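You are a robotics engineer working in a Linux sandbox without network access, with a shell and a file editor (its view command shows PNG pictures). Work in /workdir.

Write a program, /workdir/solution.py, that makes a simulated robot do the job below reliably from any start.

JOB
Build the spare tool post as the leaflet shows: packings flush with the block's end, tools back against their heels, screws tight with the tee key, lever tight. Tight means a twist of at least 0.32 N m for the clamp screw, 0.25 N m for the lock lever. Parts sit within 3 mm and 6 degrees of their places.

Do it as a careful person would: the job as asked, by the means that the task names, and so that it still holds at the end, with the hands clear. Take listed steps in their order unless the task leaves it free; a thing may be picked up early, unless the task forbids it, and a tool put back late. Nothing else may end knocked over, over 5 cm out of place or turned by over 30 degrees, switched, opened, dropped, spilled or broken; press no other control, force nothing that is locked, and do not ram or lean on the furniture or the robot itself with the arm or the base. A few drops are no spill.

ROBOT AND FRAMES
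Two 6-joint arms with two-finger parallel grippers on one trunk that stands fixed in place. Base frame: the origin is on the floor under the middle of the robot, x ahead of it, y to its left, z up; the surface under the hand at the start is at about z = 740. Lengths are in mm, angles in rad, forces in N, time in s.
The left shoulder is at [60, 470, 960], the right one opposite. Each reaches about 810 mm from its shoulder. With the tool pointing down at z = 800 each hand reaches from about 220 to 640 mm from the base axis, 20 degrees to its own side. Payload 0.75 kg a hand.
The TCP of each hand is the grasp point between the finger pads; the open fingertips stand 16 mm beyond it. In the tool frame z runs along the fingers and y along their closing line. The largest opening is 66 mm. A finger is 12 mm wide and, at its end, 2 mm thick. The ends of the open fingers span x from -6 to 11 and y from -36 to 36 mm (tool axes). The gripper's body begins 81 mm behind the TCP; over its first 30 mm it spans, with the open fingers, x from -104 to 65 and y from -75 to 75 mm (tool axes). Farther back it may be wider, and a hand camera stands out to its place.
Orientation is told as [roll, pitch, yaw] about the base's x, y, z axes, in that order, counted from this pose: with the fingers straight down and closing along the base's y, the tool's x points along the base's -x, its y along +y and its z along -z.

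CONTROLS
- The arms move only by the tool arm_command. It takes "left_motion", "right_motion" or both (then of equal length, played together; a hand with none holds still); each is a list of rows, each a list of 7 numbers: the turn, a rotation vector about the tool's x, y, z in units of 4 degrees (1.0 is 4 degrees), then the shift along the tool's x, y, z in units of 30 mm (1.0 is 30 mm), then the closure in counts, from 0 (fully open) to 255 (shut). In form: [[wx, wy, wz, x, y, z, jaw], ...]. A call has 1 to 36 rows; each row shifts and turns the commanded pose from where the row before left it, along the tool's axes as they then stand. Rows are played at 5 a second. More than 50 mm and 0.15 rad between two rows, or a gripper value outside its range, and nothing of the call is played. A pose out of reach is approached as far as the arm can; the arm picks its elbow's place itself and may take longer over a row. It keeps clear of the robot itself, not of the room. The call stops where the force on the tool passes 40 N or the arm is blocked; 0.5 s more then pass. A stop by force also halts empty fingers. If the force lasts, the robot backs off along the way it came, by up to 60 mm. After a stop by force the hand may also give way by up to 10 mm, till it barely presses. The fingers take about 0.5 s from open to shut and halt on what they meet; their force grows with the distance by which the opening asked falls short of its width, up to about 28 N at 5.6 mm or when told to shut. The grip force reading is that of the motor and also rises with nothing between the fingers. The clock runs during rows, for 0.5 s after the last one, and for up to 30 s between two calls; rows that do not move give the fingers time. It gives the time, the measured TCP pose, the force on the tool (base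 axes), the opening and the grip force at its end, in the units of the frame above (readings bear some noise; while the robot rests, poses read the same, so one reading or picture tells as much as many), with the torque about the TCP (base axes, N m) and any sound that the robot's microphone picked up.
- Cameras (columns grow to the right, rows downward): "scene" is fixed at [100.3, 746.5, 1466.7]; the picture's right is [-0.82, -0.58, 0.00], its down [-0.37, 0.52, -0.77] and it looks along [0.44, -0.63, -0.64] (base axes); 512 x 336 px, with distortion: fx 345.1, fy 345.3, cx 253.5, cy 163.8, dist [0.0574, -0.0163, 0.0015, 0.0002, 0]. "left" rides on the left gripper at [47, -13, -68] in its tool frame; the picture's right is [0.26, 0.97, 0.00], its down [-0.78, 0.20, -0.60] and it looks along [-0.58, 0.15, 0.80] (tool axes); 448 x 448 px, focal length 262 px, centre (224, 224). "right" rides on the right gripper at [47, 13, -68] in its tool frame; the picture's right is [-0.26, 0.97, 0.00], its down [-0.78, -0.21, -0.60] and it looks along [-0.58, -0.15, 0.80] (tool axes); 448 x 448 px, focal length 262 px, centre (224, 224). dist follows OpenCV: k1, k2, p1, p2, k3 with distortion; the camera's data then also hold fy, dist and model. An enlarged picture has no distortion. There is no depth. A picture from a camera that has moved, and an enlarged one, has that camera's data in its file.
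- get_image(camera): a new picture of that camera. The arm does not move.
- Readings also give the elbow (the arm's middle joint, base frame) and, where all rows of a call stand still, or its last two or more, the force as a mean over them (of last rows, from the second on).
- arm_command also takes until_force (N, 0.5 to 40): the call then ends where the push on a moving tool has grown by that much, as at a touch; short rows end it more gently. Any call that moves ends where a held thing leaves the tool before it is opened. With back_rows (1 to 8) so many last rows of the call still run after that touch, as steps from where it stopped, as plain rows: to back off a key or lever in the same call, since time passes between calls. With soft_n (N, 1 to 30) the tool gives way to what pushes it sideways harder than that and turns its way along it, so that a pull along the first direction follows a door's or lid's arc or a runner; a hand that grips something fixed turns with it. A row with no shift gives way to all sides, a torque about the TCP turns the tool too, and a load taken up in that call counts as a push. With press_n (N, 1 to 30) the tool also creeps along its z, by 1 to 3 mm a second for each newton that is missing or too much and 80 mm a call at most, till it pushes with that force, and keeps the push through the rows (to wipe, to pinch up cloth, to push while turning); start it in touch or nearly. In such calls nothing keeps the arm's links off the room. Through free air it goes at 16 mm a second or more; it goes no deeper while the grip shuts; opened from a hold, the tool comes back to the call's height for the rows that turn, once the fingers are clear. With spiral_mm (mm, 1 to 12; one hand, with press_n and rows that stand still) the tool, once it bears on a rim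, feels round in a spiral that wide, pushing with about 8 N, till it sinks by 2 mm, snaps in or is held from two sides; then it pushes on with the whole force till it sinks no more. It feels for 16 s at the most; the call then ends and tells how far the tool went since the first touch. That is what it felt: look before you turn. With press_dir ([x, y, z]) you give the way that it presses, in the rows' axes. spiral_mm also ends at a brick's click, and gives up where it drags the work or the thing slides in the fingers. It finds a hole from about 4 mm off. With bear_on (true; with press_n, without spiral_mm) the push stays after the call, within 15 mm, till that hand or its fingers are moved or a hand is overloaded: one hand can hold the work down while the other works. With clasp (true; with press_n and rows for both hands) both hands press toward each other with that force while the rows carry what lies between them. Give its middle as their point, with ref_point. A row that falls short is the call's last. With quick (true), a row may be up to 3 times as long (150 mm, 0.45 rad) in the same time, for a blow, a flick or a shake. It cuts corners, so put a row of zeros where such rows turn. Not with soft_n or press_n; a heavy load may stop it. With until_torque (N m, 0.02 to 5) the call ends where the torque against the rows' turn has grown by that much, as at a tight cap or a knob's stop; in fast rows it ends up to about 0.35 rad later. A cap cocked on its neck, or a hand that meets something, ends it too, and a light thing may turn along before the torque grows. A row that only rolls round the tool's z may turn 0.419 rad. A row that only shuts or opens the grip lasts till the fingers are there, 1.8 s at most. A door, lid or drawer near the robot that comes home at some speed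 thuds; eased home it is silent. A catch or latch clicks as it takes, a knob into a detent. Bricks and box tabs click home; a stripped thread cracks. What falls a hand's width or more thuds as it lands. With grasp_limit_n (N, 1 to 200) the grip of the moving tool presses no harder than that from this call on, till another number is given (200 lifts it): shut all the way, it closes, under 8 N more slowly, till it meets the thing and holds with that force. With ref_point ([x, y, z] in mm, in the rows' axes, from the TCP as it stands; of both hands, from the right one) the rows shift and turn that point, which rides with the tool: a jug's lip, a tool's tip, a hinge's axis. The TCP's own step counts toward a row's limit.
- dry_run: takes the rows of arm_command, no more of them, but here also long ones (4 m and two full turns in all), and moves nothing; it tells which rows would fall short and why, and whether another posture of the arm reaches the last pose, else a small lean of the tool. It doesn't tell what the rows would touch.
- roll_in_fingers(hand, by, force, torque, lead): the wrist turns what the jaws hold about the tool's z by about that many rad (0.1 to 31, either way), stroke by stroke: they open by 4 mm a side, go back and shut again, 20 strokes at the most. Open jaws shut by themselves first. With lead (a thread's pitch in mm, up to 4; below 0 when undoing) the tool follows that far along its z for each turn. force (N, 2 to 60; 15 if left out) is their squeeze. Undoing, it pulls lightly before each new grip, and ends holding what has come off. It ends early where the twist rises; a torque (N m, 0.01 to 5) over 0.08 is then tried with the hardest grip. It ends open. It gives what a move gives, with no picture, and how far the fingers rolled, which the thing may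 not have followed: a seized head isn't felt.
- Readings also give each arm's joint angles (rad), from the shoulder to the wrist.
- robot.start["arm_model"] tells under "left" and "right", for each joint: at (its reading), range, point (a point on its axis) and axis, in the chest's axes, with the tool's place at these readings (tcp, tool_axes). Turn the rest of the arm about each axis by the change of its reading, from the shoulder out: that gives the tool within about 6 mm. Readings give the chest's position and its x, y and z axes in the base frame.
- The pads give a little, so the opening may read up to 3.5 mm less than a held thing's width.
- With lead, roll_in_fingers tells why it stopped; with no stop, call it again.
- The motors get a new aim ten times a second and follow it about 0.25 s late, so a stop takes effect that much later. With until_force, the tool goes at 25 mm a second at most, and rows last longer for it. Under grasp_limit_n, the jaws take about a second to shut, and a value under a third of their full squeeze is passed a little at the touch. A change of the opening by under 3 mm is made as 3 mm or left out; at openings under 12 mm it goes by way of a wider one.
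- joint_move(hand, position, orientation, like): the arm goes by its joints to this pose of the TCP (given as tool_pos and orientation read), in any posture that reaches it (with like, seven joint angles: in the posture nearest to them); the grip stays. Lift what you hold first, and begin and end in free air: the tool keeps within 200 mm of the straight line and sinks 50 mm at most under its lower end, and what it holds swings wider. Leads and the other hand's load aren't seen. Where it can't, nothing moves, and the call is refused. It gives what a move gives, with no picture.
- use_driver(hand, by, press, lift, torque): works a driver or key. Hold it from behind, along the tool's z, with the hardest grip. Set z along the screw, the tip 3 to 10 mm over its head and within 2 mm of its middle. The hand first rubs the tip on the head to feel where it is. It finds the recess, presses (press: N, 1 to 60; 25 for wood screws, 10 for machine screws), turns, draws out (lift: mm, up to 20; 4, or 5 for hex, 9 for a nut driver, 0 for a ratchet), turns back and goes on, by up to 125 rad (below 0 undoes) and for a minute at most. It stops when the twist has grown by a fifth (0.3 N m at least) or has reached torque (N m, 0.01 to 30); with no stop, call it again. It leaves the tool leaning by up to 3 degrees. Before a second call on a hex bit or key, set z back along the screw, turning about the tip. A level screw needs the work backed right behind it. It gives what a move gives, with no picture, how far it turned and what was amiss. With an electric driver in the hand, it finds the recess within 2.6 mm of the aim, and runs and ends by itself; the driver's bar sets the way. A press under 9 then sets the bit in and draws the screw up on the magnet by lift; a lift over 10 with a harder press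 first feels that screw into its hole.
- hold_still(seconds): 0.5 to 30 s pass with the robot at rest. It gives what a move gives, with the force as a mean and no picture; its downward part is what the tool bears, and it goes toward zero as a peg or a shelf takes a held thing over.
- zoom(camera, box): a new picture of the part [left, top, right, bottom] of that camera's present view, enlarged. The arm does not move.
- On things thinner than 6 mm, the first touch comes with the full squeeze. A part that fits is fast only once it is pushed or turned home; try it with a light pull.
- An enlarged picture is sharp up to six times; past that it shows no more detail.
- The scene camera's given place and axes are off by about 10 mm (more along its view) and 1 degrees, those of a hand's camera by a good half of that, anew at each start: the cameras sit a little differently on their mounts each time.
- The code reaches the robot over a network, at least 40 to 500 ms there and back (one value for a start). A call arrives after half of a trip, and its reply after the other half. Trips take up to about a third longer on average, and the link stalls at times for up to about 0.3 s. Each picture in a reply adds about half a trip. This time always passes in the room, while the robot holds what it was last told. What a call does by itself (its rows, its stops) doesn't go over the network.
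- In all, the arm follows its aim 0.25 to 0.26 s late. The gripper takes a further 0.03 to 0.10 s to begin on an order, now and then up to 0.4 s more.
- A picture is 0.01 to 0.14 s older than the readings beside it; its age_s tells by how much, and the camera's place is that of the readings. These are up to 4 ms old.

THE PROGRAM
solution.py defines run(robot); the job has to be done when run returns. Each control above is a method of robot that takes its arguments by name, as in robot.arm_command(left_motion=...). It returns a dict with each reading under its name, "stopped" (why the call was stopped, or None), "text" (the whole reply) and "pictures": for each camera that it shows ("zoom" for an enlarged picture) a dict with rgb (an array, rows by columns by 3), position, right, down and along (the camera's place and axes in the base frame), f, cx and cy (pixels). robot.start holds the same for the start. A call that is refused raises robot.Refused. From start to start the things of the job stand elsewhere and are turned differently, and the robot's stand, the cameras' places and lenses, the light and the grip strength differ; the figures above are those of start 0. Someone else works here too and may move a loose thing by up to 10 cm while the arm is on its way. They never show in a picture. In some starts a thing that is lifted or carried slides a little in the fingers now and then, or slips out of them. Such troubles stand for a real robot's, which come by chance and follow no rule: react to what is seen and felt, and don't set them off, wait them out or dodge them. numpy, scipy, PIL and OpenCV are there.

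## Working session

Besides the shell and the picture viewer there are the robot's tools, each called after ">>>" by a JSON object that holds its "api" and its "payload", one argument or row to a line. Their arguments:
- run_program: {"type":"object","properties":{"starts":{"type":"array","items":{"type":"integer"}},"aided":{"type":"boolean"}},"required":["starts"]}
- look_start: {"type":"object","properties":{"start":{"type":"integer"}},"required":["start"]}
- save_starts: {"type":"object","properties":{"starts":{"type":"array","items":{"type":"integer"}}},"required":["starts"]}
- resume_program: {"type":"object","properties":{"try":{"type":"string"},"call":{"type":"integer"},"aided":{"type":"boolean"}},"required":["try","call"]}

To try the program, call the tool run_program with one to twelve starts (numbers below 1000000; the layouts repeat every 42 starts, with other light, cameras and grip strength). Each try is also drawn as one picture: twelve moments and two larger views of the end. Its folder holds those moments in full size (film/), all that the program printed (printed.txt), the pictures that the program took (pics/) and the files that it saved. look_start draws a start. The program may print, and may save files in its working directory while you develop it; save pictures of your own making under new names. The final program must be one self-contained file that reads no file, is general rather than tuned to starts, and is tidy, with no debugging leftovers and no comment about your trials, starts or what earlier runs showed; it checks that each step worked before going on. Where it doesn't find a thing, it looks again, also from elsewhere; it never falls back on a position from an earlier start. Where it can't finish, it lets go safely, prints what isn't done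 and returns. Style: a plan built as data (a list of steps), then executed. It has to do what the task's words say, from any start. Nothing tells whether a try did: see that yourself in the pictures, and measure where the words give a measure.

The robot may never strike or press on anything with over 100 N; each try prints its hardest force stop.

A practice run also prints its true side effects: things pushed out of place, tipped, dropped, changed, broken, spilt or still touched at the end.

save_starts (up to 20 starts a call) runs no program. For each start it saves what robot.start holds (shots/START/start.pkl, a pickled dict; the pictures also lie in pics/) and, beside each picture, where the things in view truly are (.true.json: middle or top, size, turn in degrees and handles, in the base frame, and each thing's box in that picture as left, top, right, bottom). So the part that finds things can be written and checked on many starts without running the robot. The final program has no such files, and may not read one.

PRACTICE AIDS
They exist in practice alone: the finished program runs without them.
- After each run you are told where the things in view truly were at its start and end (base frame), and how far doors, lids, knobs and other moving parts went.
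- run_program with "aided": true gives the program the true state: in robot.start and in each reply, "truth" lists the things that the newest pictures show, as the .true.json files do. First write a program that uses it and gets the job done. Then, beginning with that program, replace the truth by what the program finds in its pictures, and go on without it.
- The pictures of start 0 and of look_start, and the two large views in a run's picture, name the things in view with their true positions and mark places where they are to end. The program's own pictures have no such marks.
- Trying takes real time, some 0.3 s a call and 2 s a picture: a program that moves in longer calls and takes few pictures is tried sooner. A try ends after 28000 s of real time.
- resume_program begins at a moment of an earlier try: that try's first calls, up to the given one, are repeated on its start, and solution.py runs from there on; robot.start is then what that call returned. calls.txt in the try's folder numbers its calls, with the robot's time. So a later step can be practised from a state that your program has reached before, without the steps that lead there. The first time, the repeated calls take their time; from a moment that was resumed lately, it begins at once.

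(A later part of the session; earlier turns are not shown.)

View /workdir/tmp/m.png

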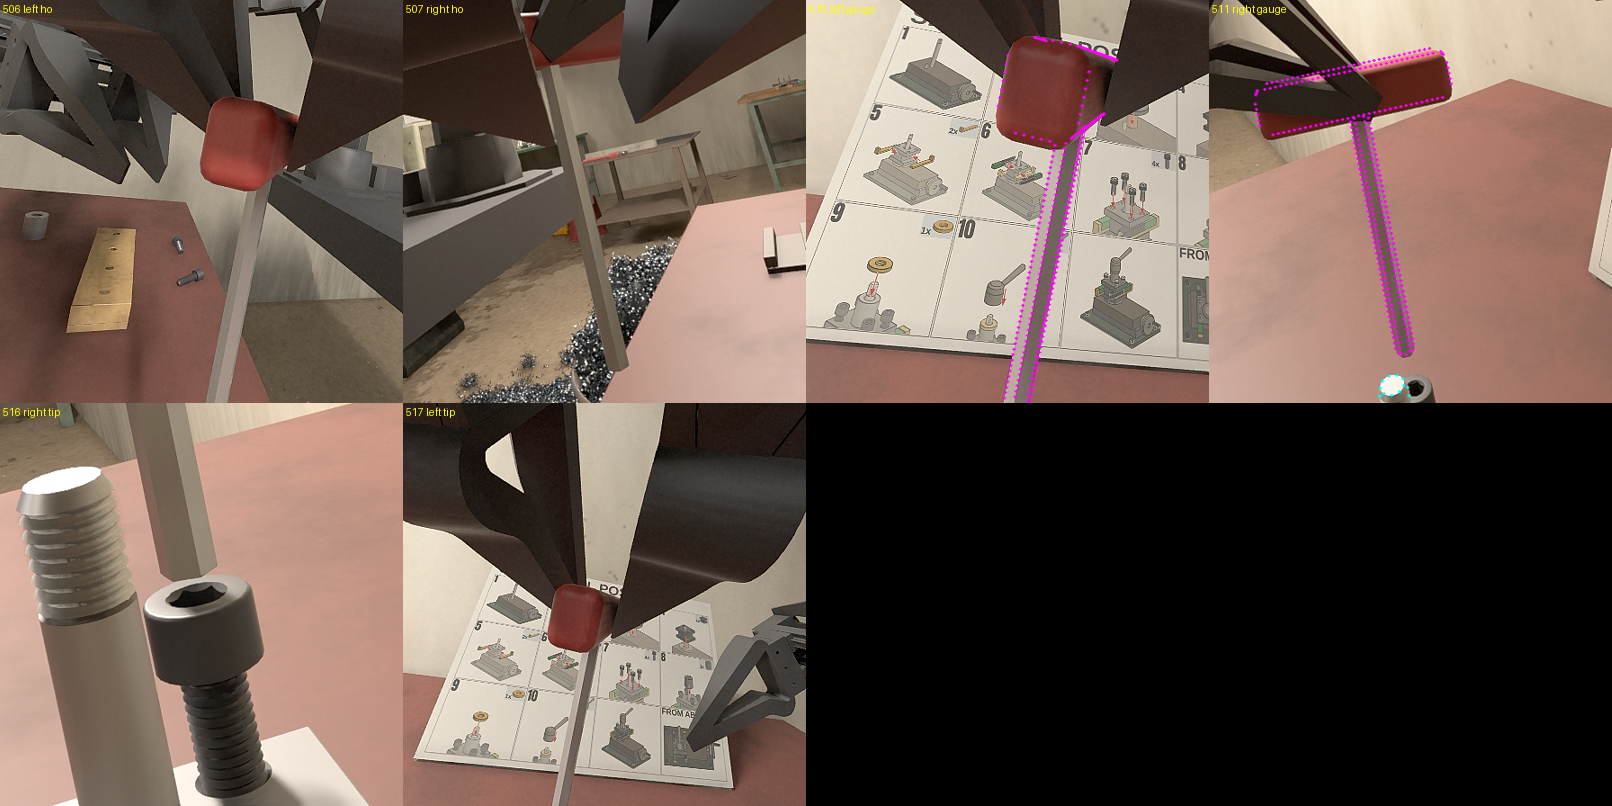

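```bash
cd /workdir && wc -l src/* && cat src/1_math.py src/3_parts.py
```

```text
  128 src/1_math.py
  287 src/2_vision.py
  153 src/3_parts.py
  120 src/4_find.py
  235 src/5_arm.py
  254 src/6_cell.py
  131 src/7_grasp.py
  305 src/8_handle.py
  136 src/9_turn.py
   91 src/dev.py
 1840 total
"""Builds the spare tool post as its leaflet shows.

The hand cameras find every thing by fitting a model of its edges to the pictures.  The bolted
slide serves as the gauge that the arms are calibrated on.  Poses are 4 x 4 matrices in the base
frame, lengths are in mm and angles in rad.
"""
import functools
import itertools
from dataclasses import dataclass, field

import cv2
import numpy as np
from scipy.optimize import least_squares
from scipy.spatial import ConvexHull, KDTree
from scipy.spatial.transform import Rotation

DEG = np.pi / 180
TABLE = 740.0
X, Y, Z = np.eye(3)


class Trouble(Exception):
    """A step did not go as planned."""


class Slip(Trouble):
    """The fingers lost what they held."""


# ---------------------------------------------------------------- rigid motions

def at(x=0.0, y=0.0, z=0.0):
    return np.array([[1, 0, 0, x], [0, 1, 0, y], [0, 0, 1, z], [0, 0, 0, 1.0]])


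def rx(a):
    c, s = np.cos(a), np.sin(a)
    return np.array([[1, 0, 0, 0], [0, c, -s, 0], [0, s, c, 0], [0, 0, 0, 1]])


def ry(a):
    c, s = np.cos(a), np.sin(a)
    return np.array([[c, 0, s, 0], [0, 1, 0, 0], [-s, 0, c, 0], [0, 0, 0, 1]])


def rz(a):
    c, s = np.cos(a), np.sin(a)
    return np.array([[c, -s, 0, 0], [s, c, 0, 0], [0, 0, 1, 0], [0, 0, 0, 1]])


def pose(axes, place=(0, 0, 0)):
    T = at(*place)
    T[:3, :3] = axes[:3, :3]
    return T


def twist(step):
    """The pose given by a rotation vector followed by a shift."""
    return pose(cv2.Rodrigues(np.array(step[:3], float))[0], step[3:])


def inv(T):
    return pose(T.T, -T[:3, 3] @ T[:3, :3])


def apply(T, points):
    return np.asarray(points, float) @ T[:3, :3].T + T[:3, 3]


def length(v):
    return np.linalg.norm(v, axis=-1)


def unit(v):
    return v / (length(v)[..., None] + 1e-12)


def wrap(a, period=2 * np.pi):
    return (a + period / 2) % period - period / 2


def heading(v):
    return np.arctan2(v[1], v[0])


def lean(T):
    """The angle between a pose's z and the vertical."""
    return np.arccos(np.clip(T[2, 2], -1, 1))


def gap(A, B):
    """The rotation vector and the shift, in base axes, that take pose B to pose A."""
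    R = A[:3, :3] @ B[:3, :3].T
    v, c = np.array([R[2, 1] - R[1, 2], R[0, 2] - R[2, 0], R[1, 0] - R[0, 1]]) / 2, (R.trace() - 1) / 2
    v = unit(v) * np.arctan2(length(v), c) if c > -0.99 else Rotation.from_matrix(R).as_rotvec()
    return np.concatenate([v, A[:3, 3] - B[:3, 3]])


def nudge(T, step):
    """Turns a pose about its own origin and shifts it, both in base axes."""
    return pose(twist(step) @ T, T[:3, 3] + step[3:])


def about(point, T):
    """The turn T, made about a point."""
    return at(*point) @ T @ at(*-np.asarray(point, float))


def along(z, place=(0, 0, 0)):
    """A pose whose z points along the given direction."""
    z = unit(np.asarray(z, float))
    x = unit(np.cross(Y if abs(z[1]) < 0.9 else X, z))
    return pose(np.stack([x, np.cross(z, x), z], 1), place)


def between(A, B, step=15.0, turn=0.1):
    """Poses on the straight way from A (left out) to B."""
    d = gap(B, A)
    n = int(max(length(d[3:]) / step, length(d[:3]) / turn)) + 1
    return [nudge(A, d * k / n) for k in range(1, n + 1)]


def belief(degrees, mm, axes=np.eye(4)):
    """The information matrix of a pose known to within these spreads along the given axes."""
    spread = np.concatenate([DEG * np.ones(3) * degrees, np.ones(3) * mm])
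    R = np.kron(np.eye(2), axes[:3, :3])
    return R @ np.diag(spread ** -2.0) @ R.T


# ---------------------------------------------------------------- the things of the job

STUD_TOP = 96.7
SLIDE_HEIGHT = 53.6
PIN = np.array([-19.0, 0, 0])
PACKING_PLACES = [rz(turn) @ at(-13, 21.3, 9.7) for turn in (0, np.pi)]
ON_PACKING = at(16, 0, 5)
SCREW_HOLES = [np.array([x, y, 42.0]) for x in (14.1, -14.1) for y in (21.3, -21.3)]


def slide_shape():
    s = Shape().box((-36, -108, -25), (36, 42, 0)).box((-29, -116.3, -46.1), (29, 47.4, -25))
    s.box((-62.2, -130.4, -SLIDE_HEIGHT), (62.2, 62.2, -46.1))
    s.rod((0, 0, 0), (0, 0, STUD_TOP - 0.8), 4.76, rims=[0]).rim((0, 0, STUD_TOP), 4)
    s.rod(PIN, PIN + 14 * Z, 3, rims=[0]).rim(PIN + 15 * Z, 2.3)
    s.rod((0, -118.8, -13), (0, -130.8, -13), 17).rod((0, -130.8, -13), (0, -140, -13), 24.4)
    for x, y in itertools.product((-50.3, 50.3), (50.4, -118.8)):
        s.rod((x, y, -46.1), (x, y, -40.6), 6.2)
    return s.hull(list(itertools.product((-22, 22), (-140, -166), (-35, 9))))


def block_shape():
    s = Shape().box((-26, -28, 0), (26, 28, 9.7)).box((-26, -28, 31.3), (26, 28, 42))
    s.box((-26, -14.5, 9.7), (26, 14.5, 31.3), edges='xz').rim((0, 0, 42), 10.3)
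    for hole in SCREW_HOLES:
        s.rim(hole, 4.7)
    return s


def tool_shape():
    s = Shape().box((-48, -6, 0), (-17.5, 6, 12), 'green').box((-17.5, -6, 0), (35.4, 6, 12), edges='x')
    s.line((35.4, 6, 12), (48, 5.8, 12), (35.4, -3, 12))
    return s.hull([(35.4, y, z) for y in (-4, 6) for z in (0, 12)] + [(48, 5.8, 12)])


def lever_shape():
    s = Shape().rod((0, 0, 0), (0, 0, 27.6), 15).rim((0, 0, 18.2), 15).rim((0, 0, 0), 6.5)
    s.hull(np.concatenate([15 * circle(16) + 27.6 * Z, 10.5 * circle(16) + 30.9 * Z])).rim(30.9 * Z, 10.5)
    return s.rod((10, 0, 21.5), (66.8, 0, 41), 4.4, rims=[])


def key_shape():
    s, hexagon = Shape().rounded_box((-36, -7, 89.5), (36, 7, 106), 3.2, 'red'), 3.46 * circle(6)
    for corner in hexagon:
        s.line(corner, corner + 89.5 * Z)
    return s.line(*hexagon, hexagon[0]).hull(np.concatenate([hexagon, hexagon + 89.5 * Z]))


def screw_block_shape():
    s = Shape().box((-85, -22, 0), (85, 22, 22), 'wood')
    for x in (-66, -22, 22, 66):
        s.rim((x, 0, 22), 4.5)
    return s


SHAPES = {
    'slide': slide_shape(),
    'sleeve': Shape().rod((0, 0, 0), (0, 0, 48), 9, 'bronze').rim(48 * Z, 6.24),
    'ring': Shape().rod((0, 0, 0), (0, 0, 8), 27).rim(8 * Z, 10.3).rim(PIN + 8 * Z, 4.9),
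    'block': block_shape(),
    'packing': Shape().box((-39, -6, 0), (39, 6, 5), 'brass').box((-39, -6, 5), (-32, 6, 17), 'brass'),
    'tool': tool_shape(),
    'screw': Shape().rod(22 * Z, 30 * Z, 6.5, 'dark').rod((0, 0, 0), 22 * Z, 3.7, 'dark', [0]).rim(30 * Z, 3.5),
    'collar': Shape().rod((0, 0, 0), (0, 0, 28), 12).rim(28 * Z, 6.4),
    'washer': Shape().rod((0, 0, 0), (0, 0, 5), 14, 'brass').rim(5 * Z, 6.4),
    'lever': lever_shape(),
    'key': key_shape(),
    'key block': Shape().box((-32, -32, 0), (32, 32, 34), 'wood').rim(34 * Z, 4.5),
    'peg': Shape().box((-22, -22, 0), (22, 22, 11.7), 'wood').rod(11.7 * Z, 20 * Z, 8, 'wood', rims=[]),
    'screw block': screw_block_shape(),
    'rest': (Shape().box((-42, -22, 0), (42, -12.4, 14)).box((-42, 12.4, 0), (42, 22, 14))
             .box((-42, -12.4, 0), (42, 12.4, 5.4))),
    'leaflet': (Shape().box((-96, -210, 0), (96, 210, 3))
                .hull([(x + d, y, z) for x, z in ((-96, 0), (-10, 265)) for y in (-210, 210) for d in (0, 8)])),
}


def resting(kind, turn, raised=0.0):
    """A way to lie on the table, with the shape's middle over the origin."""
    corners = apply(turn, SHAPES[kind].corners)
    return at(*-apply(turn, SHAPES[kind].middle)[:2], raised - corners[:, 2].min()) @ turn


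UPRIGHT, QUARTER = np.eye(4), np.pi / 2
LIES = {kind: [resting(kind, *way) for way in ways] for kind, ways in {
    'leaflet': [[UPRIGHT]], 'screw block': [[UPRIGHT]], 'key block': [[UPRIGHT]], 'peg': [[UPRIGHT]],
    'block': [[UPRIGHT]], 'rest': [[UPRIGHT]], 'ring': [[UPRIGHT]],
    'key': [[UPRIGHT, 6], [rx(QUARTER + 2 * DEG)]],
    'tool': [[UPRIGHT]],
    'lever': [[ry(9 * DEG) @ rx(QUARTER)], [ry(9 * DEG) @ rx(-QUARTER)], [UPRIGHT]],
    'packing': [[UPRIGHT], [rx(QUARTER)], [rx(-QUARTER)], [UPRIGHT, 7], [ry(0.3)], [ry(-0.3)]],
    'sleeve': [[UPRIGHT], [ry(QUARTER)]],
    'collar': [[UPRIGHT], [ry(QUARTER)]],
    'washer': [[UPRIGHT, 20], [UPRIGHT]],
    'screw': [[ry(83 * DEG)], [UPRIGHT, 6]],
}.items()}
COUNTS = {'packing': 2, 'tool': 2, 'screw': 4}
WEIGHTS = {'block': 5.7, 'lever': 1.7, 'ring': 1.2, 'tool': 1.0}


# ---------------------------------------------------------------- the gripper, in its tool frame

TIP = np.array([2.9, 0, 16.0])
FINGER = [[(8, 0, 16), (-2.1, 0, 16), (7.5, 2.2, 16), (-2.1, 2.2, 16),
           (17, 4.9, -30), (-18.5, 4.5, -30), (17, 21.8, -30), (-18.5, 21.8, -30)],
          [(17, 4.9, -30), (-18.5, 4.5, -30), (17, 21.8, -30), (-18.5, 21.8, -30)]
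          + list(itertools.product((29, -25), (6, 24), (-45, -55)))
          + list(itertools.product((17, -22), (6, 26), [-81]))]
FINGER_EDGES = [[(16.53, 4.95, -30), (7.98, 0, 16), (-2.11, 0, 16), (-23.67, 5.88, -45)],
                [(7.51, 2.18, 16), (16.96, 21.79, -30)],
                [(8.27, 4.95, -35), (1.26, 1.98, -1.43), (-13.58, 5.88, -45)]]
BODY = [((-28, -75, -116), (28, 75, -81)), ((-30, -30, -215), (30, 30, -116)),
        ((-104, -28, -175), (-28, 28, -98)), ((28, -27, -92), (66, 27, -62))]
HAND_BALLS = np.array([(-45, 0, -135, 75), (0, 45, -100, 45), (0, -45, -100, 45), (40, 0, -77, 40),
                       (0, 0, -50, 55), (0, 0, -5, 40)])
OPEN = 66.0


def both_fingers(corners, opening):
    return [(np.array(corners) + opening / 2 * Y) * [1, side, 1] for side in (-1, 1)]


@functools.lru_cache(None)
def finger_shape(opening):
    s = Shape()
    for piece in FINGER:
        for corners in both_fingers(piece, opening):
            s.hull(corners)
    return s


@functools.lru_cache(None)
def gripper_shape(opening):
    s = Shape()
    s.solids += finger_shape(opening).solids
    for low, high in BODY:
        s.box(low, high)
    return s


def finger_outline(opening):
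    s = Shape()
    for edge in FINGER_EDGES:
        for corners in both_fingers(edge, opening):
            s.line(*corners)
    return s


def tool_axes(azimuth, tilt=0.0, roll=0.0):
    """The fingers point down, then tilt so that they point toward the azimuth; the camera is behind them."""
    return rz(azimuth) @ ry(np.pi - tilt) @ rz(roll)
```

```bash
cd /workdir && cat src/5_arm.py
```

```text
# ---------------------------------------------------------------- the arms

SIDES = {'left': -1, 'right': 1}
RANGES = np.array([[-3.0, 3.0], [-1.7, 1.15], [0.64, 2.9], [-2.9, 2.9], [0.2, 2.1], [-2.95, 2.95]])
READING_OFFSETS = np.array([0, -1.4, 0.9, 0, -0.2, 0]) / 1000
DROOP = np.array([0, 54, 16, 40, 40, 0]) / 1e6
YIELD = np.array([0, 6, 2, 16, 16, 16]) / 1e6
FRICTION = np.array([2, 10.5, 6.5, 3, 4, 2.5]) / 1000
TRUNK_FRONT, TRUNK_TOP = 182, 843
UPPER_ARM, CROOK = np.hypot(60, 300), np.arctan2(60, 300)


def shoulder(side):
    return np.array([60, -470 * SIDES[side], 960.0])


def links(side, q):
    s = SIDES[side]
    steps = [at(*shoulder(side)) @ rz(s * q[0]), ry(q[1]), at(60, 0, 300) @ ry(q[2]),
             at(z=300) @ rz(s * q[3]), ry(q[4]), rz(s * q[5]) @ at(z=200)]
    return np.array(list(itertools.accumulate(steps, np.matmul)))


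def forward(side, q):
    return links(side, q)[-1]


def jacobian(side, q, point=(0, 0, 0)):
    """How the tool turns, and a point of the tool frame moves, with each joint."""
    L = links(side, q)
    axes = np.where(np.array([1, 0, 0, 1, 0, 1])[:, None], SIDES[side] * L[:, :3, 2], L[:, :3, 1])
    return np.concatenate([axes.T, np.cross(axes, apply(L[-1], point) - L[:, :3, 3]).T])


def elbow_angle(side, T):
    """The elbow's angle at one tool pose or many; a pose that is too far gives a straight elbow."""
    reach = length(T[..., :3, 3] - 200 * T[..., :3, 2] - shoulder(side))
    return CROOK + np.arccos(np.clip((reach ** 2 - UPPER_ARM ** 2 - 300 ** 2) / (600 * UPPER_ARM), -1, 1))


def inverse(side, T):
    """The joint angles of one tool pose or many."""
    s, wrist = SIDES[side], (T[..., :3, 3] - 200 * T[..., :3, 2] - shoulder(side)).T
    bend = elbow_angle(side, T) - CROOK
    lift = np.arctan2(np.hypot(*wrist[:2]), wrist[2]) - np.arctan2(300 * np.sin(bend), UPPER_ARM + 300 * np.cos(bend))
    forearm = Rotation.from_euler('ZY', np.transpose([heading(wrist), lift + bend]))
    x, y, z = (forearm.inv().as_matrix() @ T[..., :3, :3]).T
    return np.transpose([s * heading(wrist), lift - CROOK, bend + CROOK, s * heading(z),
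                         np.arccos(np.clip(z[2], -1, 1)), s * np.arctan2(y[2], -x[2])])


def trunk_gap(T):
    """The gap between the gripper, at one pose or many, and the robot's trunk."""
    poses, skin = T.reshape(-1, 4, 4), gripper_shape(OPEN).skin[0][::12]
    gaps, near = np.full(len(poses), 100.0), poses[:, 0, 3] - 200 * poses[:, 0, 2].clip(0) < TRUNK_FRONT + 170
    x, z = (poses[near, k, :3] @ skin.T + poses[near, k, 3:] for k in (0, 2))
    gaps[near] = np.maximum(x - TRUNK_FRONT, z - TRUNK_TOP).min(1)
    return gaps.reshape(T.shape[:-2])


def leverage(side, q):
    """The lever of the hand's weight about each joint."""
    return jacobian(side, q, (0, 0, -100))[5]


def camera_pose(picture):
    axes = np.stack([picture['right'], picture['down'], picture['along']], 1)
    return pose(Rotation.from_matrix(axes).as_matrix(), picture['position'])


class Arm:
    """One arm.  It leads each joint's command by that joint's droop and friction."""

    def __init__(self, robot, side):
        self.robot, self.side, self.twin = robot, side, None
        self.errors = np.zeros(14)
        self.lead, self.band = np.zeros(6), np.zeros(6)
        self.jaw, self.held, self.width = 0.0, None, 0.0
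        self.command, self.rows, self.goal, self.directions, self.jolted = None, [], None, None, False
        self.read(robot.start)
        self.lens = inv(forward(side, self.q)) @ camera_pose(robot.start['pictures'][side])

    def read(self, reply):
        side, self.reply = self.side, reply
        told = pose(Rotation.from_euler('xyz', reply[side + '_orientation']).as_matrix() @ ry(np.pi)[:3, :3],
                    reply[side + '_tool_pos'])
        q = np.delete(reply[side + '_joint angles'], 2) + READING_OFFSETS
        J, trust = jacobian(side, q), belief(0.06, 0.12)
        self.q = q + np.linalg.solve(J.T @ trust @ J + np.eye(6) / 0.0007 ** 2, J.T @ trust @ gap(told, forward(side, q)))
        self.opening = reply[side + '_opening']

    def true_pose(self, q, errors=None):
        """Where the fingers truly are at these readings: joint offsets, sag, and the fingers' seat."""
        e = self.errors if errors is None else errors
        sag = np.array([0, e[6], e[7], 0, 0, 0]) * leverage(self.side, q) / 500
        return forward(self.side, q + e[:6] + sag) @ twist(e[8:])

    @property
    def pose(self):
        return self.true_pose(self.q)

    def joints(self, T):
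        """The readings at which the fingers truly are at T."""
        q = inverse(self.side, T @ inv(twist(self.errors[8:]))) - self.errors[:6]
        return q - np.array([0, *self.errors[6:8], 0, 0, 0]) * leverage(self.side, q) / 500

    def leeway(self, T):
        """How far the joints are from the ends of their ranges, and from the trunk, at one tool pose or many."""
        q = inverse(self.side, T) - self.errors[:6]
        return np.minimum(np.minimum(q - RANGES[:, 0], RANGES[:, 1] - q).min(-1), trunk_gap(T) / 400)

    def azimuth(self, point):
        return heading(np.subtract(point[:2], shoulder(self.side)[:2]))

    def balls(self, q):
        """Balls that cover the forearm and the hand: their centres and radii."""
        L = links(self.side, q)
        forearm = np.c_[np.linspace(L[2, :3, 3], L[3, :3, 3], 6), np.full(6, 50)]
        return np.concatenate([forearm, np.c_[apply(L[-1], HAND_BALLS[:, :3]), HAND_BALLS[:, 3]]])

    def aim(self, q, directions):
        """The commanded pose that holds the joints at q while they turn in these directions."""
        droop = DROOP * leverage(self.side, q)
        if self.held:
            centre = apply(self.held.in_hand, self.held.shape.middle)
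            droop += YIELD * WEIGHTS.get(self.held.kind, 0.5) * jacobian(self.side, q, centre)[5]
        return forward(self.side, q + droop + self.lead + directions * (FRICTION + 0.42 * abs(droop) + self.band))

    def queue(self, *poses):
        """Adds the rows that lead to these commanded poses."""
        for T in poses:
            for piece in between(self.command, T, 48, 0.145):
                d = gap(inv(self.command) @ piece, np.eye(4))
                self.rows.append([*d[:3] / (4 * DEG), *d[3:] / 30, self.jaw])
                self.command = piece

    def trace(self, path):
        """Adds the rows that run through these joint readings."""
        path = np.array([self.goal if self.rows else self.q, *path])
        if abs(np.diff(path, axis=0)).max() > 1.0:
            raise Trouble(f'the {self.side} wrist would have to swing round')
        directions = np.clip(np.diff(path, axis=0) / 0.0004, -1, 1)
        self.queue(*[self.aim(q, d) for q, d in zip(path, [directions[0], *directions])])
        self.goal, self.directions = path[-1], directions[-1]

    def send(self, **options):
        """Plays the rows."""
        rows, self.rows = self.rows, []
        for k in range(0, len(rows), 36):
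            self.read(self.robot.arm_command(**{self.side + '_motion': rows[k:k + 36]}, **options))
            self.twin.read(self.reply)
            if self.reply['stopped']:
                self.command, self.jolted = self.aim(self.q, 0), True
                kind = Slip if 'left the tool' in self.reply['stopped'] else Trouble
                raise kind(f'the {self.side} arm was stopped: {self.reply["stopped"]}')

    def follow(self, path, free=True):
        """Runs through joint readings and rests in the middle of the friction's band, where nothing creeps."""
        self.trace(path)
        self.queue(self.command, self.command, self.aim(self.goal, 0))
        self.send()
        if free and abs(self.goal - self.q).max() > 0.06:
            raise Trouble(f'the {self.side} arm does not get where it is sent')
        if free:
            short = np.clip(self.goal - self.q, -0.012, 0.012)
            self.lead += 0.25 * short * abs(self.directions)
            self.band = np.clip(self.band + 0.06 * short * self.directions, -0.003, 0.004)

    def line(self, *poses, step=15.0, turn=0.1):
        """Joint readings on straight lines through true poses, from where the rows end."""
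        first = self.true_pose(self.goal) if self.rows else self.pose
        return [self.joints(T) for A, B in zip([first, *poses], poses) for T in between(A, B, step, turn)]

    def glide(self, *poses, step=15.0, turn=0.1, free=True):
        self.follow(self.line(*poses, step=step, turn=turn), free)

    def roll(self, angle):
        """Adds rows that turn only the last joint."""
        n = int(abs(angle) / 0.3) + 1
        self.rows += [[0, 0, angle / n / (4 * DEG), 0, 0, 0, self.jaw] for _ in range(n + 1)]
        self.rows[-1][2], self.command = 0, self.command @ rz(angle)

    def settle(self, T, point=TIP, sideways=0.6, height=1.0, tries=5, free=True):
        """Small corrections, with as few of the large joints as will do, until a tool point is in place."""
        for _ in range(tries):
            error = gap(T @ at(*point), self.pose @ at(*point))
            if length(error[3:5]) < sideways and abs(error[5]) < height and length(error[:3]) < 0.8 * DEG:
                break
            J, trust = jacobian(self.side, self.q, point), belief(0.4, (sideways / 2, sideways / 2, height / 2))
            choices = []
            for moving in itertools.product((0, 1), repeat=3):
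                K = J * [*moving, 1, 1, 1]
                step = np.linalg.solve(K.T @ trust @ K + np.eye(6) / 0.02 ** 2, K.T @ trust @ error)
                left = error - K @ step
                choices.append((left @ trust @ left + 3 * sum(moving), step))
            self.follow([self.q + min(choices, key=lambda c: c[0])[1]], free)

    def set_jaw(self, opening):
        """Takes effect with the next move."""
        self.jaw = float(np.clip(255 * (1 - opening / OPEN), 0, 255))

    def grip(self, opening, **options):
        self.set_jaw(opening)
        self.queue(self.command, self.command)
        self.send(**options)

    def wake(self, T):
        """Sets the commanded pose anew, by a move of the joints through free air."""
        q = self.joints(T)
        self.command, self.jolted = forward(self.side, q), False
        angles = Rotation.from_matrix((self.command @ ry(np.pi))[:3, :3]).as_euler('xyz')
        self.read(self.robot.joint_move(hand=self.side, position=self.command[:3, 3], orientation=angles,
                                        like=np.insert(q, 2, 0)))

    def looking(self, point, distance, azimuth, tilt, roll=0.0, pixel=(0, -0.3)):
        """The tool pose that shows a point in the part of the picture that the fingers leave free."""
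        camera = tool_axes(azimuth, tilt, roll) @ self.lens
        return pose(camera, point - distance * unit(camera[:3, :3] @ [*pixel, 1])) @ inv(self.lens)

    def view(self, points=None, margin=1.25):
        """A new picture, enlarged round the points if there are any."""
        box = None
        if points is not None:
            P = apply(inv(self.pose @ self.lens), points)
            u = np.clip(224 + 262.3 * P[:, :2] / np.maximum(P[:, 2:], 10), 0, 448)
            size = int(np.clip(margin * np.ptp(u, axis=0).max() + 8, 76, 448))
            corner = np.clip((u.min(0) + u.max(0) - size) / 2, 0, 448 - size).astype(int).tolist()
            box = corner + [c + size for c in corner] if size < 400 else None
        reply = self.robot.zoom(camera=self.side, box=box) if box else self.robot.get_image(camera=self.side)
        picture = reply['pictures']['zoom' if box else self.side]
        view = View(picture, self.pose @ self.lens, [(finger_shape(round(self.opening)), self.pose)])
        view.arm, view.q = self, self.q.copy()
        return view
```

```bash
cd /workdir && cat src/6_cell.py src/7_grasp.py
```

```text
# ---------------------------------------------------------------- the work cell

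SURVEY_SPOTS = [(-160, 420), (0, 430), (150, 380), (130, 170), (-10, 220), (-160, 220), (-150, 30)]


@dataclass(eq=False)
class Thing:
    kind: str
    pose: np.ndarray
    mounted: bool = False
    in_hand: np.ndarray = field(default_factory=lambda: np.eye(4))

    @property
    def shape(self):
        return SHAPES[self.kind]

    @property
    def middle(self):
        return apply(self.pose, self.shape.middle)


class Cell:
    """The two arms, and what is known of the things round them."""

    def __init__(self, robot):
        self.robot = robot
        self.arms = left, right = [Arm(robot, side) for side in SIDES]
        left.twin, right.twin = right, left
        self.slide, self.table, self.things, self.sightings = None, None, [], []

    def standing(self, *but):
        """All the things that are in no hand."""
        return [t for t in self.things if t not in but and all(t is not arm.held for arm in self.arms)]

    def obstacles(self, *but):
        return np.concatenate([apply(t.pose, t.shape.skin[0]) for t in self.standing(*but)] + [np.zeros((1, 3))])

    def view(self, arm, points=None, margin=1.25):
        view, other = arm.view(points, margin), arm.twin
        view.hands = view.blockers + [(gripper_shape(round(other.opening)), other.pose)]
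        return self.aimed(view, None)

    def aimed(self, view, thing):
        """The view, with whatever is mounted or held as blockers of the sight on this thing."""
        view.blockers = view.hands + [(t.shape, t.pose) for t in self.standing(thing) if t.mounted]
        view.blockers += [(a.held.shape, a.pose @ a.held.in_hand) for a in self.arms if a.held not in (None, thing)]
        return view

    # ---- moving about

    def home(self, arm):
        return pose(tool_axes(0.15 * SIDES[arm.side]), shoulder(arm.side) + [300, 50 * SIDES[arm.side], 60])

    def apart(self, arm, q):
        """The gap between the hands and forearms, with this arm at the joint angles q."""
        mine, theirs = arm.balls(q), arm.twin.balls(arm.twin.q)
        return (length(mine[:, None, :3] - theirs[:, :3]) - mine[:, 3:] - theirs[:, 3]).min()

    def free_way(self, arm, goal):
        """Joint readings from here to the goal, over whatever stands in between; None if there are none."""
        points, opening, other = self.obstacles(), max(arm.opening, OPEN * (1 - arm.jaw / 255)), arm.twin
        if other.held:
            points = np.concatenate([points, apply(other.pose, gripper_shape(round(other.opening)).skin[0]),
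                                     apply(other.pose @ other.held.in_hand, other.held.shape.skin[0])])

        def gap_at(q):
            T = arm.true_pose(q)
            load = room(arm.held.shape, T @ arm.held.in_hand, points) if arm.held else np.inf
            return min(load, trunk_gap(T), room(gripper_shape(round(opening)), T, points))

        first, last = (gap_at(q) - 2 for q in (arm.q, goal))
        for wanted, rise in itertools.product((22, 12, 6), (0, 40, 80, 130, 190, 260)):
            floor = min(forward(arm.side, q)[2, 3] for q in (arm.q, goal))
            tops = [q - np.eye(6)[1] * max(0, floor + rise - forward(arm.side, q)[2, 3]) / abs(leverage(arm.side, q)[1])
                    for q in (arm.q, goal)]
            way = joint_line(arm.side, arm.q, *tops, goal)
            if all(gap_at(q) > min(wanted, first + 2 * k, last + 2 * (len(way) - 1 - k)) for k, q in enumerate(way)):
                return way

    def open_jaw(self, arm, opening):
        """Sets an empty hand's opening for its next move, after drawing back to where there is room for it."""
        points = self.obstacles()
        back = next((b for b in range(0, 80, 20) if room(gripper_shape(round(opening)), arm.pose @ at(z=-b), points) > 8), 80)
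        if back:
            arm.glide(arm.pose @ at(z=-back), step=10)
        arm.set_jaw(opening)

    def travel(self, arm, T, opening=OPEN):
        """Goes to a pose through free air; the other arm makes room if it has to."""
        if not arm.held:
            self.open_jaw(arm, opening)
        if arm.jolted:
            arm.wake(at(z=15) @ arm.pose)
        way, other = self.free_way(arm, arm.joints(T)), arm.twin
        if way is None:
            raise Trouble(f'the {arm.side} arm has no free way')
        away = other.held or length(gap(other.pose, self.home(other))[3:]) < 30
        if not away and min(self.apart(arm, q) for q in way) < 20:
            self.travel(other, self.home(other))
        arm.follow(way)

    # ---- calibration

    def find_fingers(self, arm):
        """Measures where the camera sits from the fingers in its pictures."""
        arm.wake(pose(tool_axes(0.2 * SIDES[arm.side], 0.9), shoulder(arm.side) + [370, 110 * SIDES[arm.side], 140]))
        for _ in range(3):
            view = arm.view()
            view.camera, view.blockers, outline = arm.lens, [], finger_outline(arm.opening)
            starts = [view.slid(outline, at(*arm.lens[:3, 2] * depth), 40) for depth in range(-12, 13, 4)]
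            fit = max((refine(outline, T, belief(0.5, 5), [view], pivot=arm.lens[:3, 3]) for T in starts),
                      key=lambda f: f.score)
            if fit.score > 0.45:
                arm.lens = inv(fit.pose) @ arm.lens
                return
            arm.glide(arm.pose @ ry(-0.25))
        raise Trouble(f'the {arm.side} camera does not show its fingers')

    def find_slide(self, arm):
        """Looks for the green plate of the slide and returns the picture's best fit."""
        for x, y in ((480, 0), (480, 130), (480, -130), (600, 0), (380, 0)):
            T = arm.looking(np.array([x, y, TABLE]), 370, arm.azimuth((x, y)) / 2, 0.15)
            if arm.leeway(T) < 0:
                continue
            self.travel(arm, T)
            view, shape, fits = arm.view(), SHAPES['slide'], []
            for dx, dy in itertools.product((-70, 70), (-80, 20, 120)):
                start = view.slid(shape, at(x + dx, y + dy, TABLE + SLIDE_HEIGHT), 60, level=True)
                start = view.slid(shape, start, 16, level=True)
                fits.append(refine(shape, start, belief(4, 20), [view]))
            fit = max(fits, key=lambda f: f.score * min(f.points, 100))
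            if fit.score > 0.55 and fit.points > 60:
                return view, fit
        raise Trouble('the slide is not found')

    def note_slide(self, view, fit):
        """Adds a sighting of the slide, and solves for its place and the errors of both arms."""
        spread = np.linalg.inv(fit.information + belief(20, 100)) + np.linalg.inv(belief(0.05, 0.25))
        weight = np.linalg.cholesky(np.linalg.inv(spread)).T
        self.sightings.append((view.arm, view.q, view.arm.lens @ inv(view.camera) @ fit.pose, weight))
        spreads = np.array([1.5 * DEG] * 6 + [0.3 * DEG] * 2 + [0.25 * DEG] * 3 + [1.0] * 3)

        def residuals(x):
            errors = dict(zip(self.arms, x[4:].reshape(2, -1) * spreads))
            slide = at(x[0], x[1], TABLE + SLIDE_HEIGHT + x[2]) @ rz(x[3] * DEG)
            seen = [w @ gap(arm.true_pose(q, errors[arm]) @ T, slide) for arm, q, T, w in self.sightings]
            return np.concatenate(seen + [[x[2] / 0.3, x[3] / 10], x[4:]])

        x = np.concatenate([fit.pose[:2, 3], [0, 0]] + [arm.errors / spreads for arm in self.arms])
        x = least_squares(residuals, x, loss='soft_l1', f_scale=2.0, max_nfev=12).x
        for arm, errors in zip(self.arms, x[4:].reshape(2, -1) * spreads):
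            arm.errors = errors
        if self.slide is None:
            self.slide = Thing('slide', np.eye(4), mounted=True)
            self.things.append(self.slide)
        self.slide.pose = at(x[0], x[1], TABLE + SLIDE_HEIGHT + x[2]) @ rz(x[3] * DEG)

    def calibrate(self, arm):
        self.note_slide(*self.find_slide(arm))
        shape, centre = self.slide.shape, apply(self.slide.pose, (0, -20, 15))
        for swing, tilt, roll, distance in ((0, 10, 0, 270), (-35, 15, 0, 260), (0, 0, -50, 270), (0, 0, 50, 270),
                                            (40, 15, 0, 260), (25, 35, 0, 230), (0, 45, 0, 300), (-25, 35, 0, 230),
                                            (0, 20, 0, 210)):
            poses = [arm.looking(centre, distance, arm.azimuth(centre) + swing * DEG, (tilt + more) * DEG, roll * DEG)
                     for more in (0, 10, 20)]
            poses = [T for T in poses if arm.leeway(T) > 0.05 and T[2, 3] > TABLE + 150]
            if poses:
                self.travel(arm, poses[0])
                view = self.aimed(self.view(arm, apply(self.slide.pose, shape.corners), 1.1), self.slide)
                start = view.slid(shape, self.slide.pose, 40)
                fit = refine(shape, start, belief(2, 8), [view])
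                if fit.score > 0.5:
                    self.note_slide(view, fit)
        if sum(sighting[0] is arm for sighting in self.sightings) < 4:
            raise Trouble(f'the {arm.side} arm could not be calibrated')
        self.travel(arm, self.home(arm))

    # ---- finding things

    def look_from_above(self, arm, spot, distance, swing=0.0, pixel=(0, -0.42)):
        """Brings the camera over a spot, as steeply as the arm and the things round it allow."""
        for farther, tilt in itertools.product((0, 50, 100), range(0, 70, 10)):
            T = arm.looking(spot, distance + farther, arm.azimuth(spot) + swing, tilt * DEG, pixel=pixel)
            if arm.leeway(T) > 0.05 and room(gripper_shape(66), T, self.obstacles()) > 20:
                self.travel(arm, T)
                return True
        return False

    def survey(self, shift=(0, 0), swing=0.0):
        """Pictures the whole table and finds all the loose things anew."""
        stud, views = self.slide.pose[:3, 3], []
        for arm in self.arms:
            for x, y in np.add(SURVEY_SPOTS, shift):
                if self.look_from_above(arm, stud + [x, -y * SIDES[arm.side], -SLIDE_HEIGHT], 310, swing):
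                    views.append(self.view(arm))
            self.travel(arm, self.home(arm))
        chart = Chart(views, stud[:2] + [-260, -620], stud[:2] + [450, 620])
        self.table = chart.places[cv2.erode(chart.table, np.ones((31, 31)), borderValue=0) > 0][::40]
        self.things = [t for t in self.things if t.mounted]
        for kind in LIES:
            for _ in range(COUNTS.get(kind, 1) - len(self.all(kind))):
                if (T := chart.pick_out(kind)) is not None:
                    self.things.append(Thing(kind, T))

    def all(self, kind):
        return [t for t in self.things if t.kind == kind]

    def inspect(self, thing):
        """Looks closely from two sides; tells whether the thing is still there, and corrects its pose."""
        centre, reach = thing.middle, thing.shape.radius + 14
        arm, views = min(self.arms, key=lambda a: length(centre - shoulder(a.side))), []
        for swing in (-0.6, 0.6, 0):
            if len(views) < 2 and self.look_from_above(arm, centre, 150 + 1.3 * reach, swing):
                views.append(self.view(arm, centre + reach * circle(8), 1.0))
        chart = Chart(views, centre[:2] - reach - 10, centre[:2] + reach + 10)
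        for t in self.all(thing.kind):
            if t is not thing:
                chart.strike(t.shape, t.pose)
        T = chart.pick_out(thing.kind) if views else None
        if T is not None and length(apply(T, thing.shape.middle) - centre) < 22:
            thing.pose = T
            return True
        return False

    def locate(self, kind):
        """A loose thing of this kind, freshly looked at."""
        for shift, swing in (((0, 0), 0.0), ((40, -50), 0.5), ((-20, 50), -0.5), (None, None)):
            loose = [t for t in self.all(kind) if not t.mounted]
            for thing in sorted(loose, key=lambda t: -t.middle[2] + length(t.middle - self.slide.middle) / 100):
                if self.inspect(thing):
                    return thing
                break
            if shift:
                self.survey(shift, swing)
        raise Trouble(f'no {kind} is found')


def room(shape, T, points, floor=True):
    """The gap that a shape at T leaves to the table and to the points."""
    corners = apply(T, shape.corners)
    near = ((points > corners.min(0) - 25) & (points < corners.max(0) + 25)).all(1)
    return shape.distance(apply(inv(T), points[near])).min(initial=min(25, corners[:, 2].min() - TABLE) if floor else 25)


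def joint_line(side, *corners):
    """Joint angles on straight lines between the corners, in steps that make a row."""
    way = []
    for a, b in zip(corners, corners[1:]):
        speed = jacobian(side, (a + b) / 2) @ (b - a)
        n = int(np.ceil(max(length(speed[3:]) / 28, length(speed[:3]) / 0.11, abs(b - a).max() / 0.13)))
        way += [a + (b - a) * k / n for k in range(1, n + 1)]
    return way or [corners[-1]]



# ---------------------------------------------------------------- grasps, and how to get a thing from here to there

def turns(n):
    return [rz(2 * np.pi * k / n) for k in range(n)]


def flipped(poses, height):
    return poses + [T @ at(z=height) @ rx(np.pi) for T in poses]


SYMMETRIES = {'sleeve': flipped(turns(24), 48), 'ring': flipped(turns(1), 8), 'collar': flipped(turns(24), 28),
              'washer': flipped(turns(24), 5), 'screw': turns(36), 'key': turns(2), 'block': turns(2)}

# Where a kind of thing may be pinched: the pose of the pinch (closing along its y), its width, and its cost.
PINCHES = {
    'sleeve': [(at(z=34), 18, 0)],
    'ring': [(T @ at(z=z), 54, z - 5) for T in turns(24)[:12] for z in (5, 7)],
    'block': [(at(z=36), 56, 0.3), (rz(QUARTER) @ at(z=32), 52, 0)],
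    'packing': [(at(-35, 0, z), 12, 0) for z in (7, 10)] + [(at(x, 0, z), 12, z - 3) for x in (0, 33) for z in (3, 4, 5, 5.5, 6)]
               + [(at(-35.5, 0, 12.5) @ rz(QUARTER), 7, 2)],
    'tool': [(at(x, 0, z), 12, abs(x) / 60) for x, z in ((-40, 9), (-40, 10.5), (0, 7), (30, 7))],
    'screw': [(at(z=26), 13, 0)],
    'collar': [(at(z=19), 24, 0)],
    'washer': [(at(z=z), 28, z - 2.5) for z in (2.5, 3.5, 4.5)],
    'lever': [(T @ at(z=z), 30, 0) for T in turns(24)[:12] for z in (10, 20)],
    'key': [(at(z=98), 14, 0)] + [(T @ at(z=z), 6, 0) for T in turns(6)[:3] for z in (50, 70)],
}
DEPTHS = {'key': 7}
SPARE, WIDE, LOOK = 10.0, 42.0, 45.0


@functools.lru_cache(None)
def grasps(kind):
    """Tool poses in the thing's frame, with their widths and costs."""
    skin, found = SHAPES[kind].skin[0], []
    for (pinch, width, cost), flip, k in itertools.product(PINCHES[kind], turns(2), range(48)):
        G = pinch @ flip @ ry(k * np.pi / 24) @ at(z=DEPTHS.get(kind, 2)) @ at(*-TIP)
        if G[2, 2] < 0.2 and all(gripper_shape(width + 2).distance(apply(inv(G @ at(z=-back)), skin[::2])).min() > 0
                                 for back in (0, 20)):
            found.append((G, width, cost))
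    return [np.array(column) for column in zip(*found)]


def strain(arm, way):
    """How awkward a run of tool poses is for an arm, which is least exact when stretched; infinite if it cannot."""
    way = np.array(way)
    T = way.reshape(-1, 4, 4)
    leeway, q = arm.leeway(T), inverse(arm.side, T)
    cost = np.where((leeway > 0.03) & (T[:, 2, 2] < -0.3), (0.3 / (abs(leeway) + 0.1)) ** 2 + (1.3 / q[:, 2]) ** 4, np.inf)
    swing = np.ptp(q.reshape(*way.shape[:-2], 6), axis=0).max(-1)
    return np.where(swing < 2.8, cost.reshape(way.shape[:-2]).max(0), np.inf)


class Stance:
    """All the ways to hold a thing at one pose and through the motions in way: costs by arm, symmetry and grasp."""

    def __init__(self, cell, thing, T, way=(at(z=22), at(z=45)), symmetries=None):
        self.cell, self.thing, self.way = cell, thing, way
        G, self.widths, costs = grasps(thing.kind)
        self.places = T @ np.array(symmetries or SYMMETRIES.get(thing.kind, turns(1)))
        self.tools = self.places[:, None] @ G
        lowest = (self.tools[..., 2, :3] @ gripper_shape(20).corners.T).min(2) + self.tools[..., 2, 3]
        above = lowest - min(TABLE, apply(T, thing.shape.corners)[:, 2].min()) > 0.7
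        self.costs = np.full((2, *above.shape), np.inf)
        for cost, arm in zip(self.costs, cell.arms):
            tools = self.tools[above]
            moved = [tools, tools @ at(z=-LOOK)] + [motion @ tools for motion in way]
            cost[above] = strain(arm, moved) + (costs + 0 * above)[above] / 2
        self.checked = set()

    def check(self, a, g):
        """Charges the best way with this arm and grasp for its closeness to other things, if that is not done yet."""
        s = self.costs[a, :, g].argmin()
        if (a, s, g) in self.checked:
            return True
        self.checked.add((a, s, g))
        T, points = self.tools[s, g], self.cell.obstacles(self.thing)
        loose = min(OPEN, self.widths[g] + SPARE)
        poses = [(loose, T @ at(z=-back)) for back in (0, 15, 30)] + [(max(loose, WIDE), T @ at(z=-LOOK))]
        poses += [(self.widths[g], motion @ T) for motion in self.way]
        free = min(room(gripper_shape(round(opening)), U, points, floor=False) for opening, U in poses)
        self.costs[a, s, g] += 6 / (free + 0.5) if free > 0.8 else np.inf
        return False

    def choice(self, a, g):
        return self.places[self.costs[a, :, g].argmin()]


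def resting_places(cell, thing):
    """Stances at which a thing may be set down and taken anew."""
    corners = apply(LIES[thing.kind][0], thing.shape.corners)
    free = KDTree(cell.obstacles(thing)[:, :2]).query(cell.table[:, :2])[0] - length(corners[:, :2]).max()
    reach = np.array([length(cell.table - shoulder(side)) for side in SIDES])
    spots = {(cost + 5 * np.maximum(60 - free, 0) + 1000 * (free < 12)).argmin()
             for cost in (*abs(reach - 420), reach.max(0))}
    lies = [T for T in LIES[thing.kind] if lean(T) < 0.1 and apply(T, thing.shape.corners)[:, 2].min() < 0.1]
    lie = (lies or LIES[thing.kind])[0]
    return [Stance(cell, thing, at(*cell.table[k]) @ T @ lie)
            for k in spots for T in turns(1 if is_round(thing.kind) and lies else 12)]


def plan_transfer(cell, thing, goals):
    """The first leg of the cheapest way to one of the goals: arm, grasp, the pose to take and the stance to reach."""
    start = Stance(cell, thing, thing.pose)
    for stops in ([], None):
        stances = goals + (resting_places(cell, thing) if stops is None else [])
        best = np.array([stance.costs.min(1) for stance in stances])
        while True:
            to_go = [np.where(np.arange(len(stances)) < len(goals), 0, np.inf)]
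            for _ in range(2):
                holding = (best + to_go[-1][:, None, None]).min(0)
                to_go.append(np.where(to_go[0] == 0, 0, (best + holding).min((1, 2)) + 8))
            here, chain, total = start, [], None
            for remaining in to_go[::-1]:
                sums = here.costs.min(1) + best + remaining[:, None, None]
                k, a, g = np.unravel_index(sums.argmin(), sums.shape)
                total = sums[k, a, g] if total is None else total
                chain.append((here, stances[k], a, g))
                here = stances[k]
                if k < len(goals):
                    break
            if total > (12 if stops == [] else 1e6):
                break
            if all([stance.check(a, g) for *ends, a, g in chain for stance in ends]):
                _, end, a, g = chain[0]
                return cell.arms[a], g, start.choice(a, g), end
            for _, stance, *_ in chain:
                best[stances.index(stance)] = stance.costs.min(1)
    raise Trouble(f'there is no way to take the {thing.kind} to its place')
```

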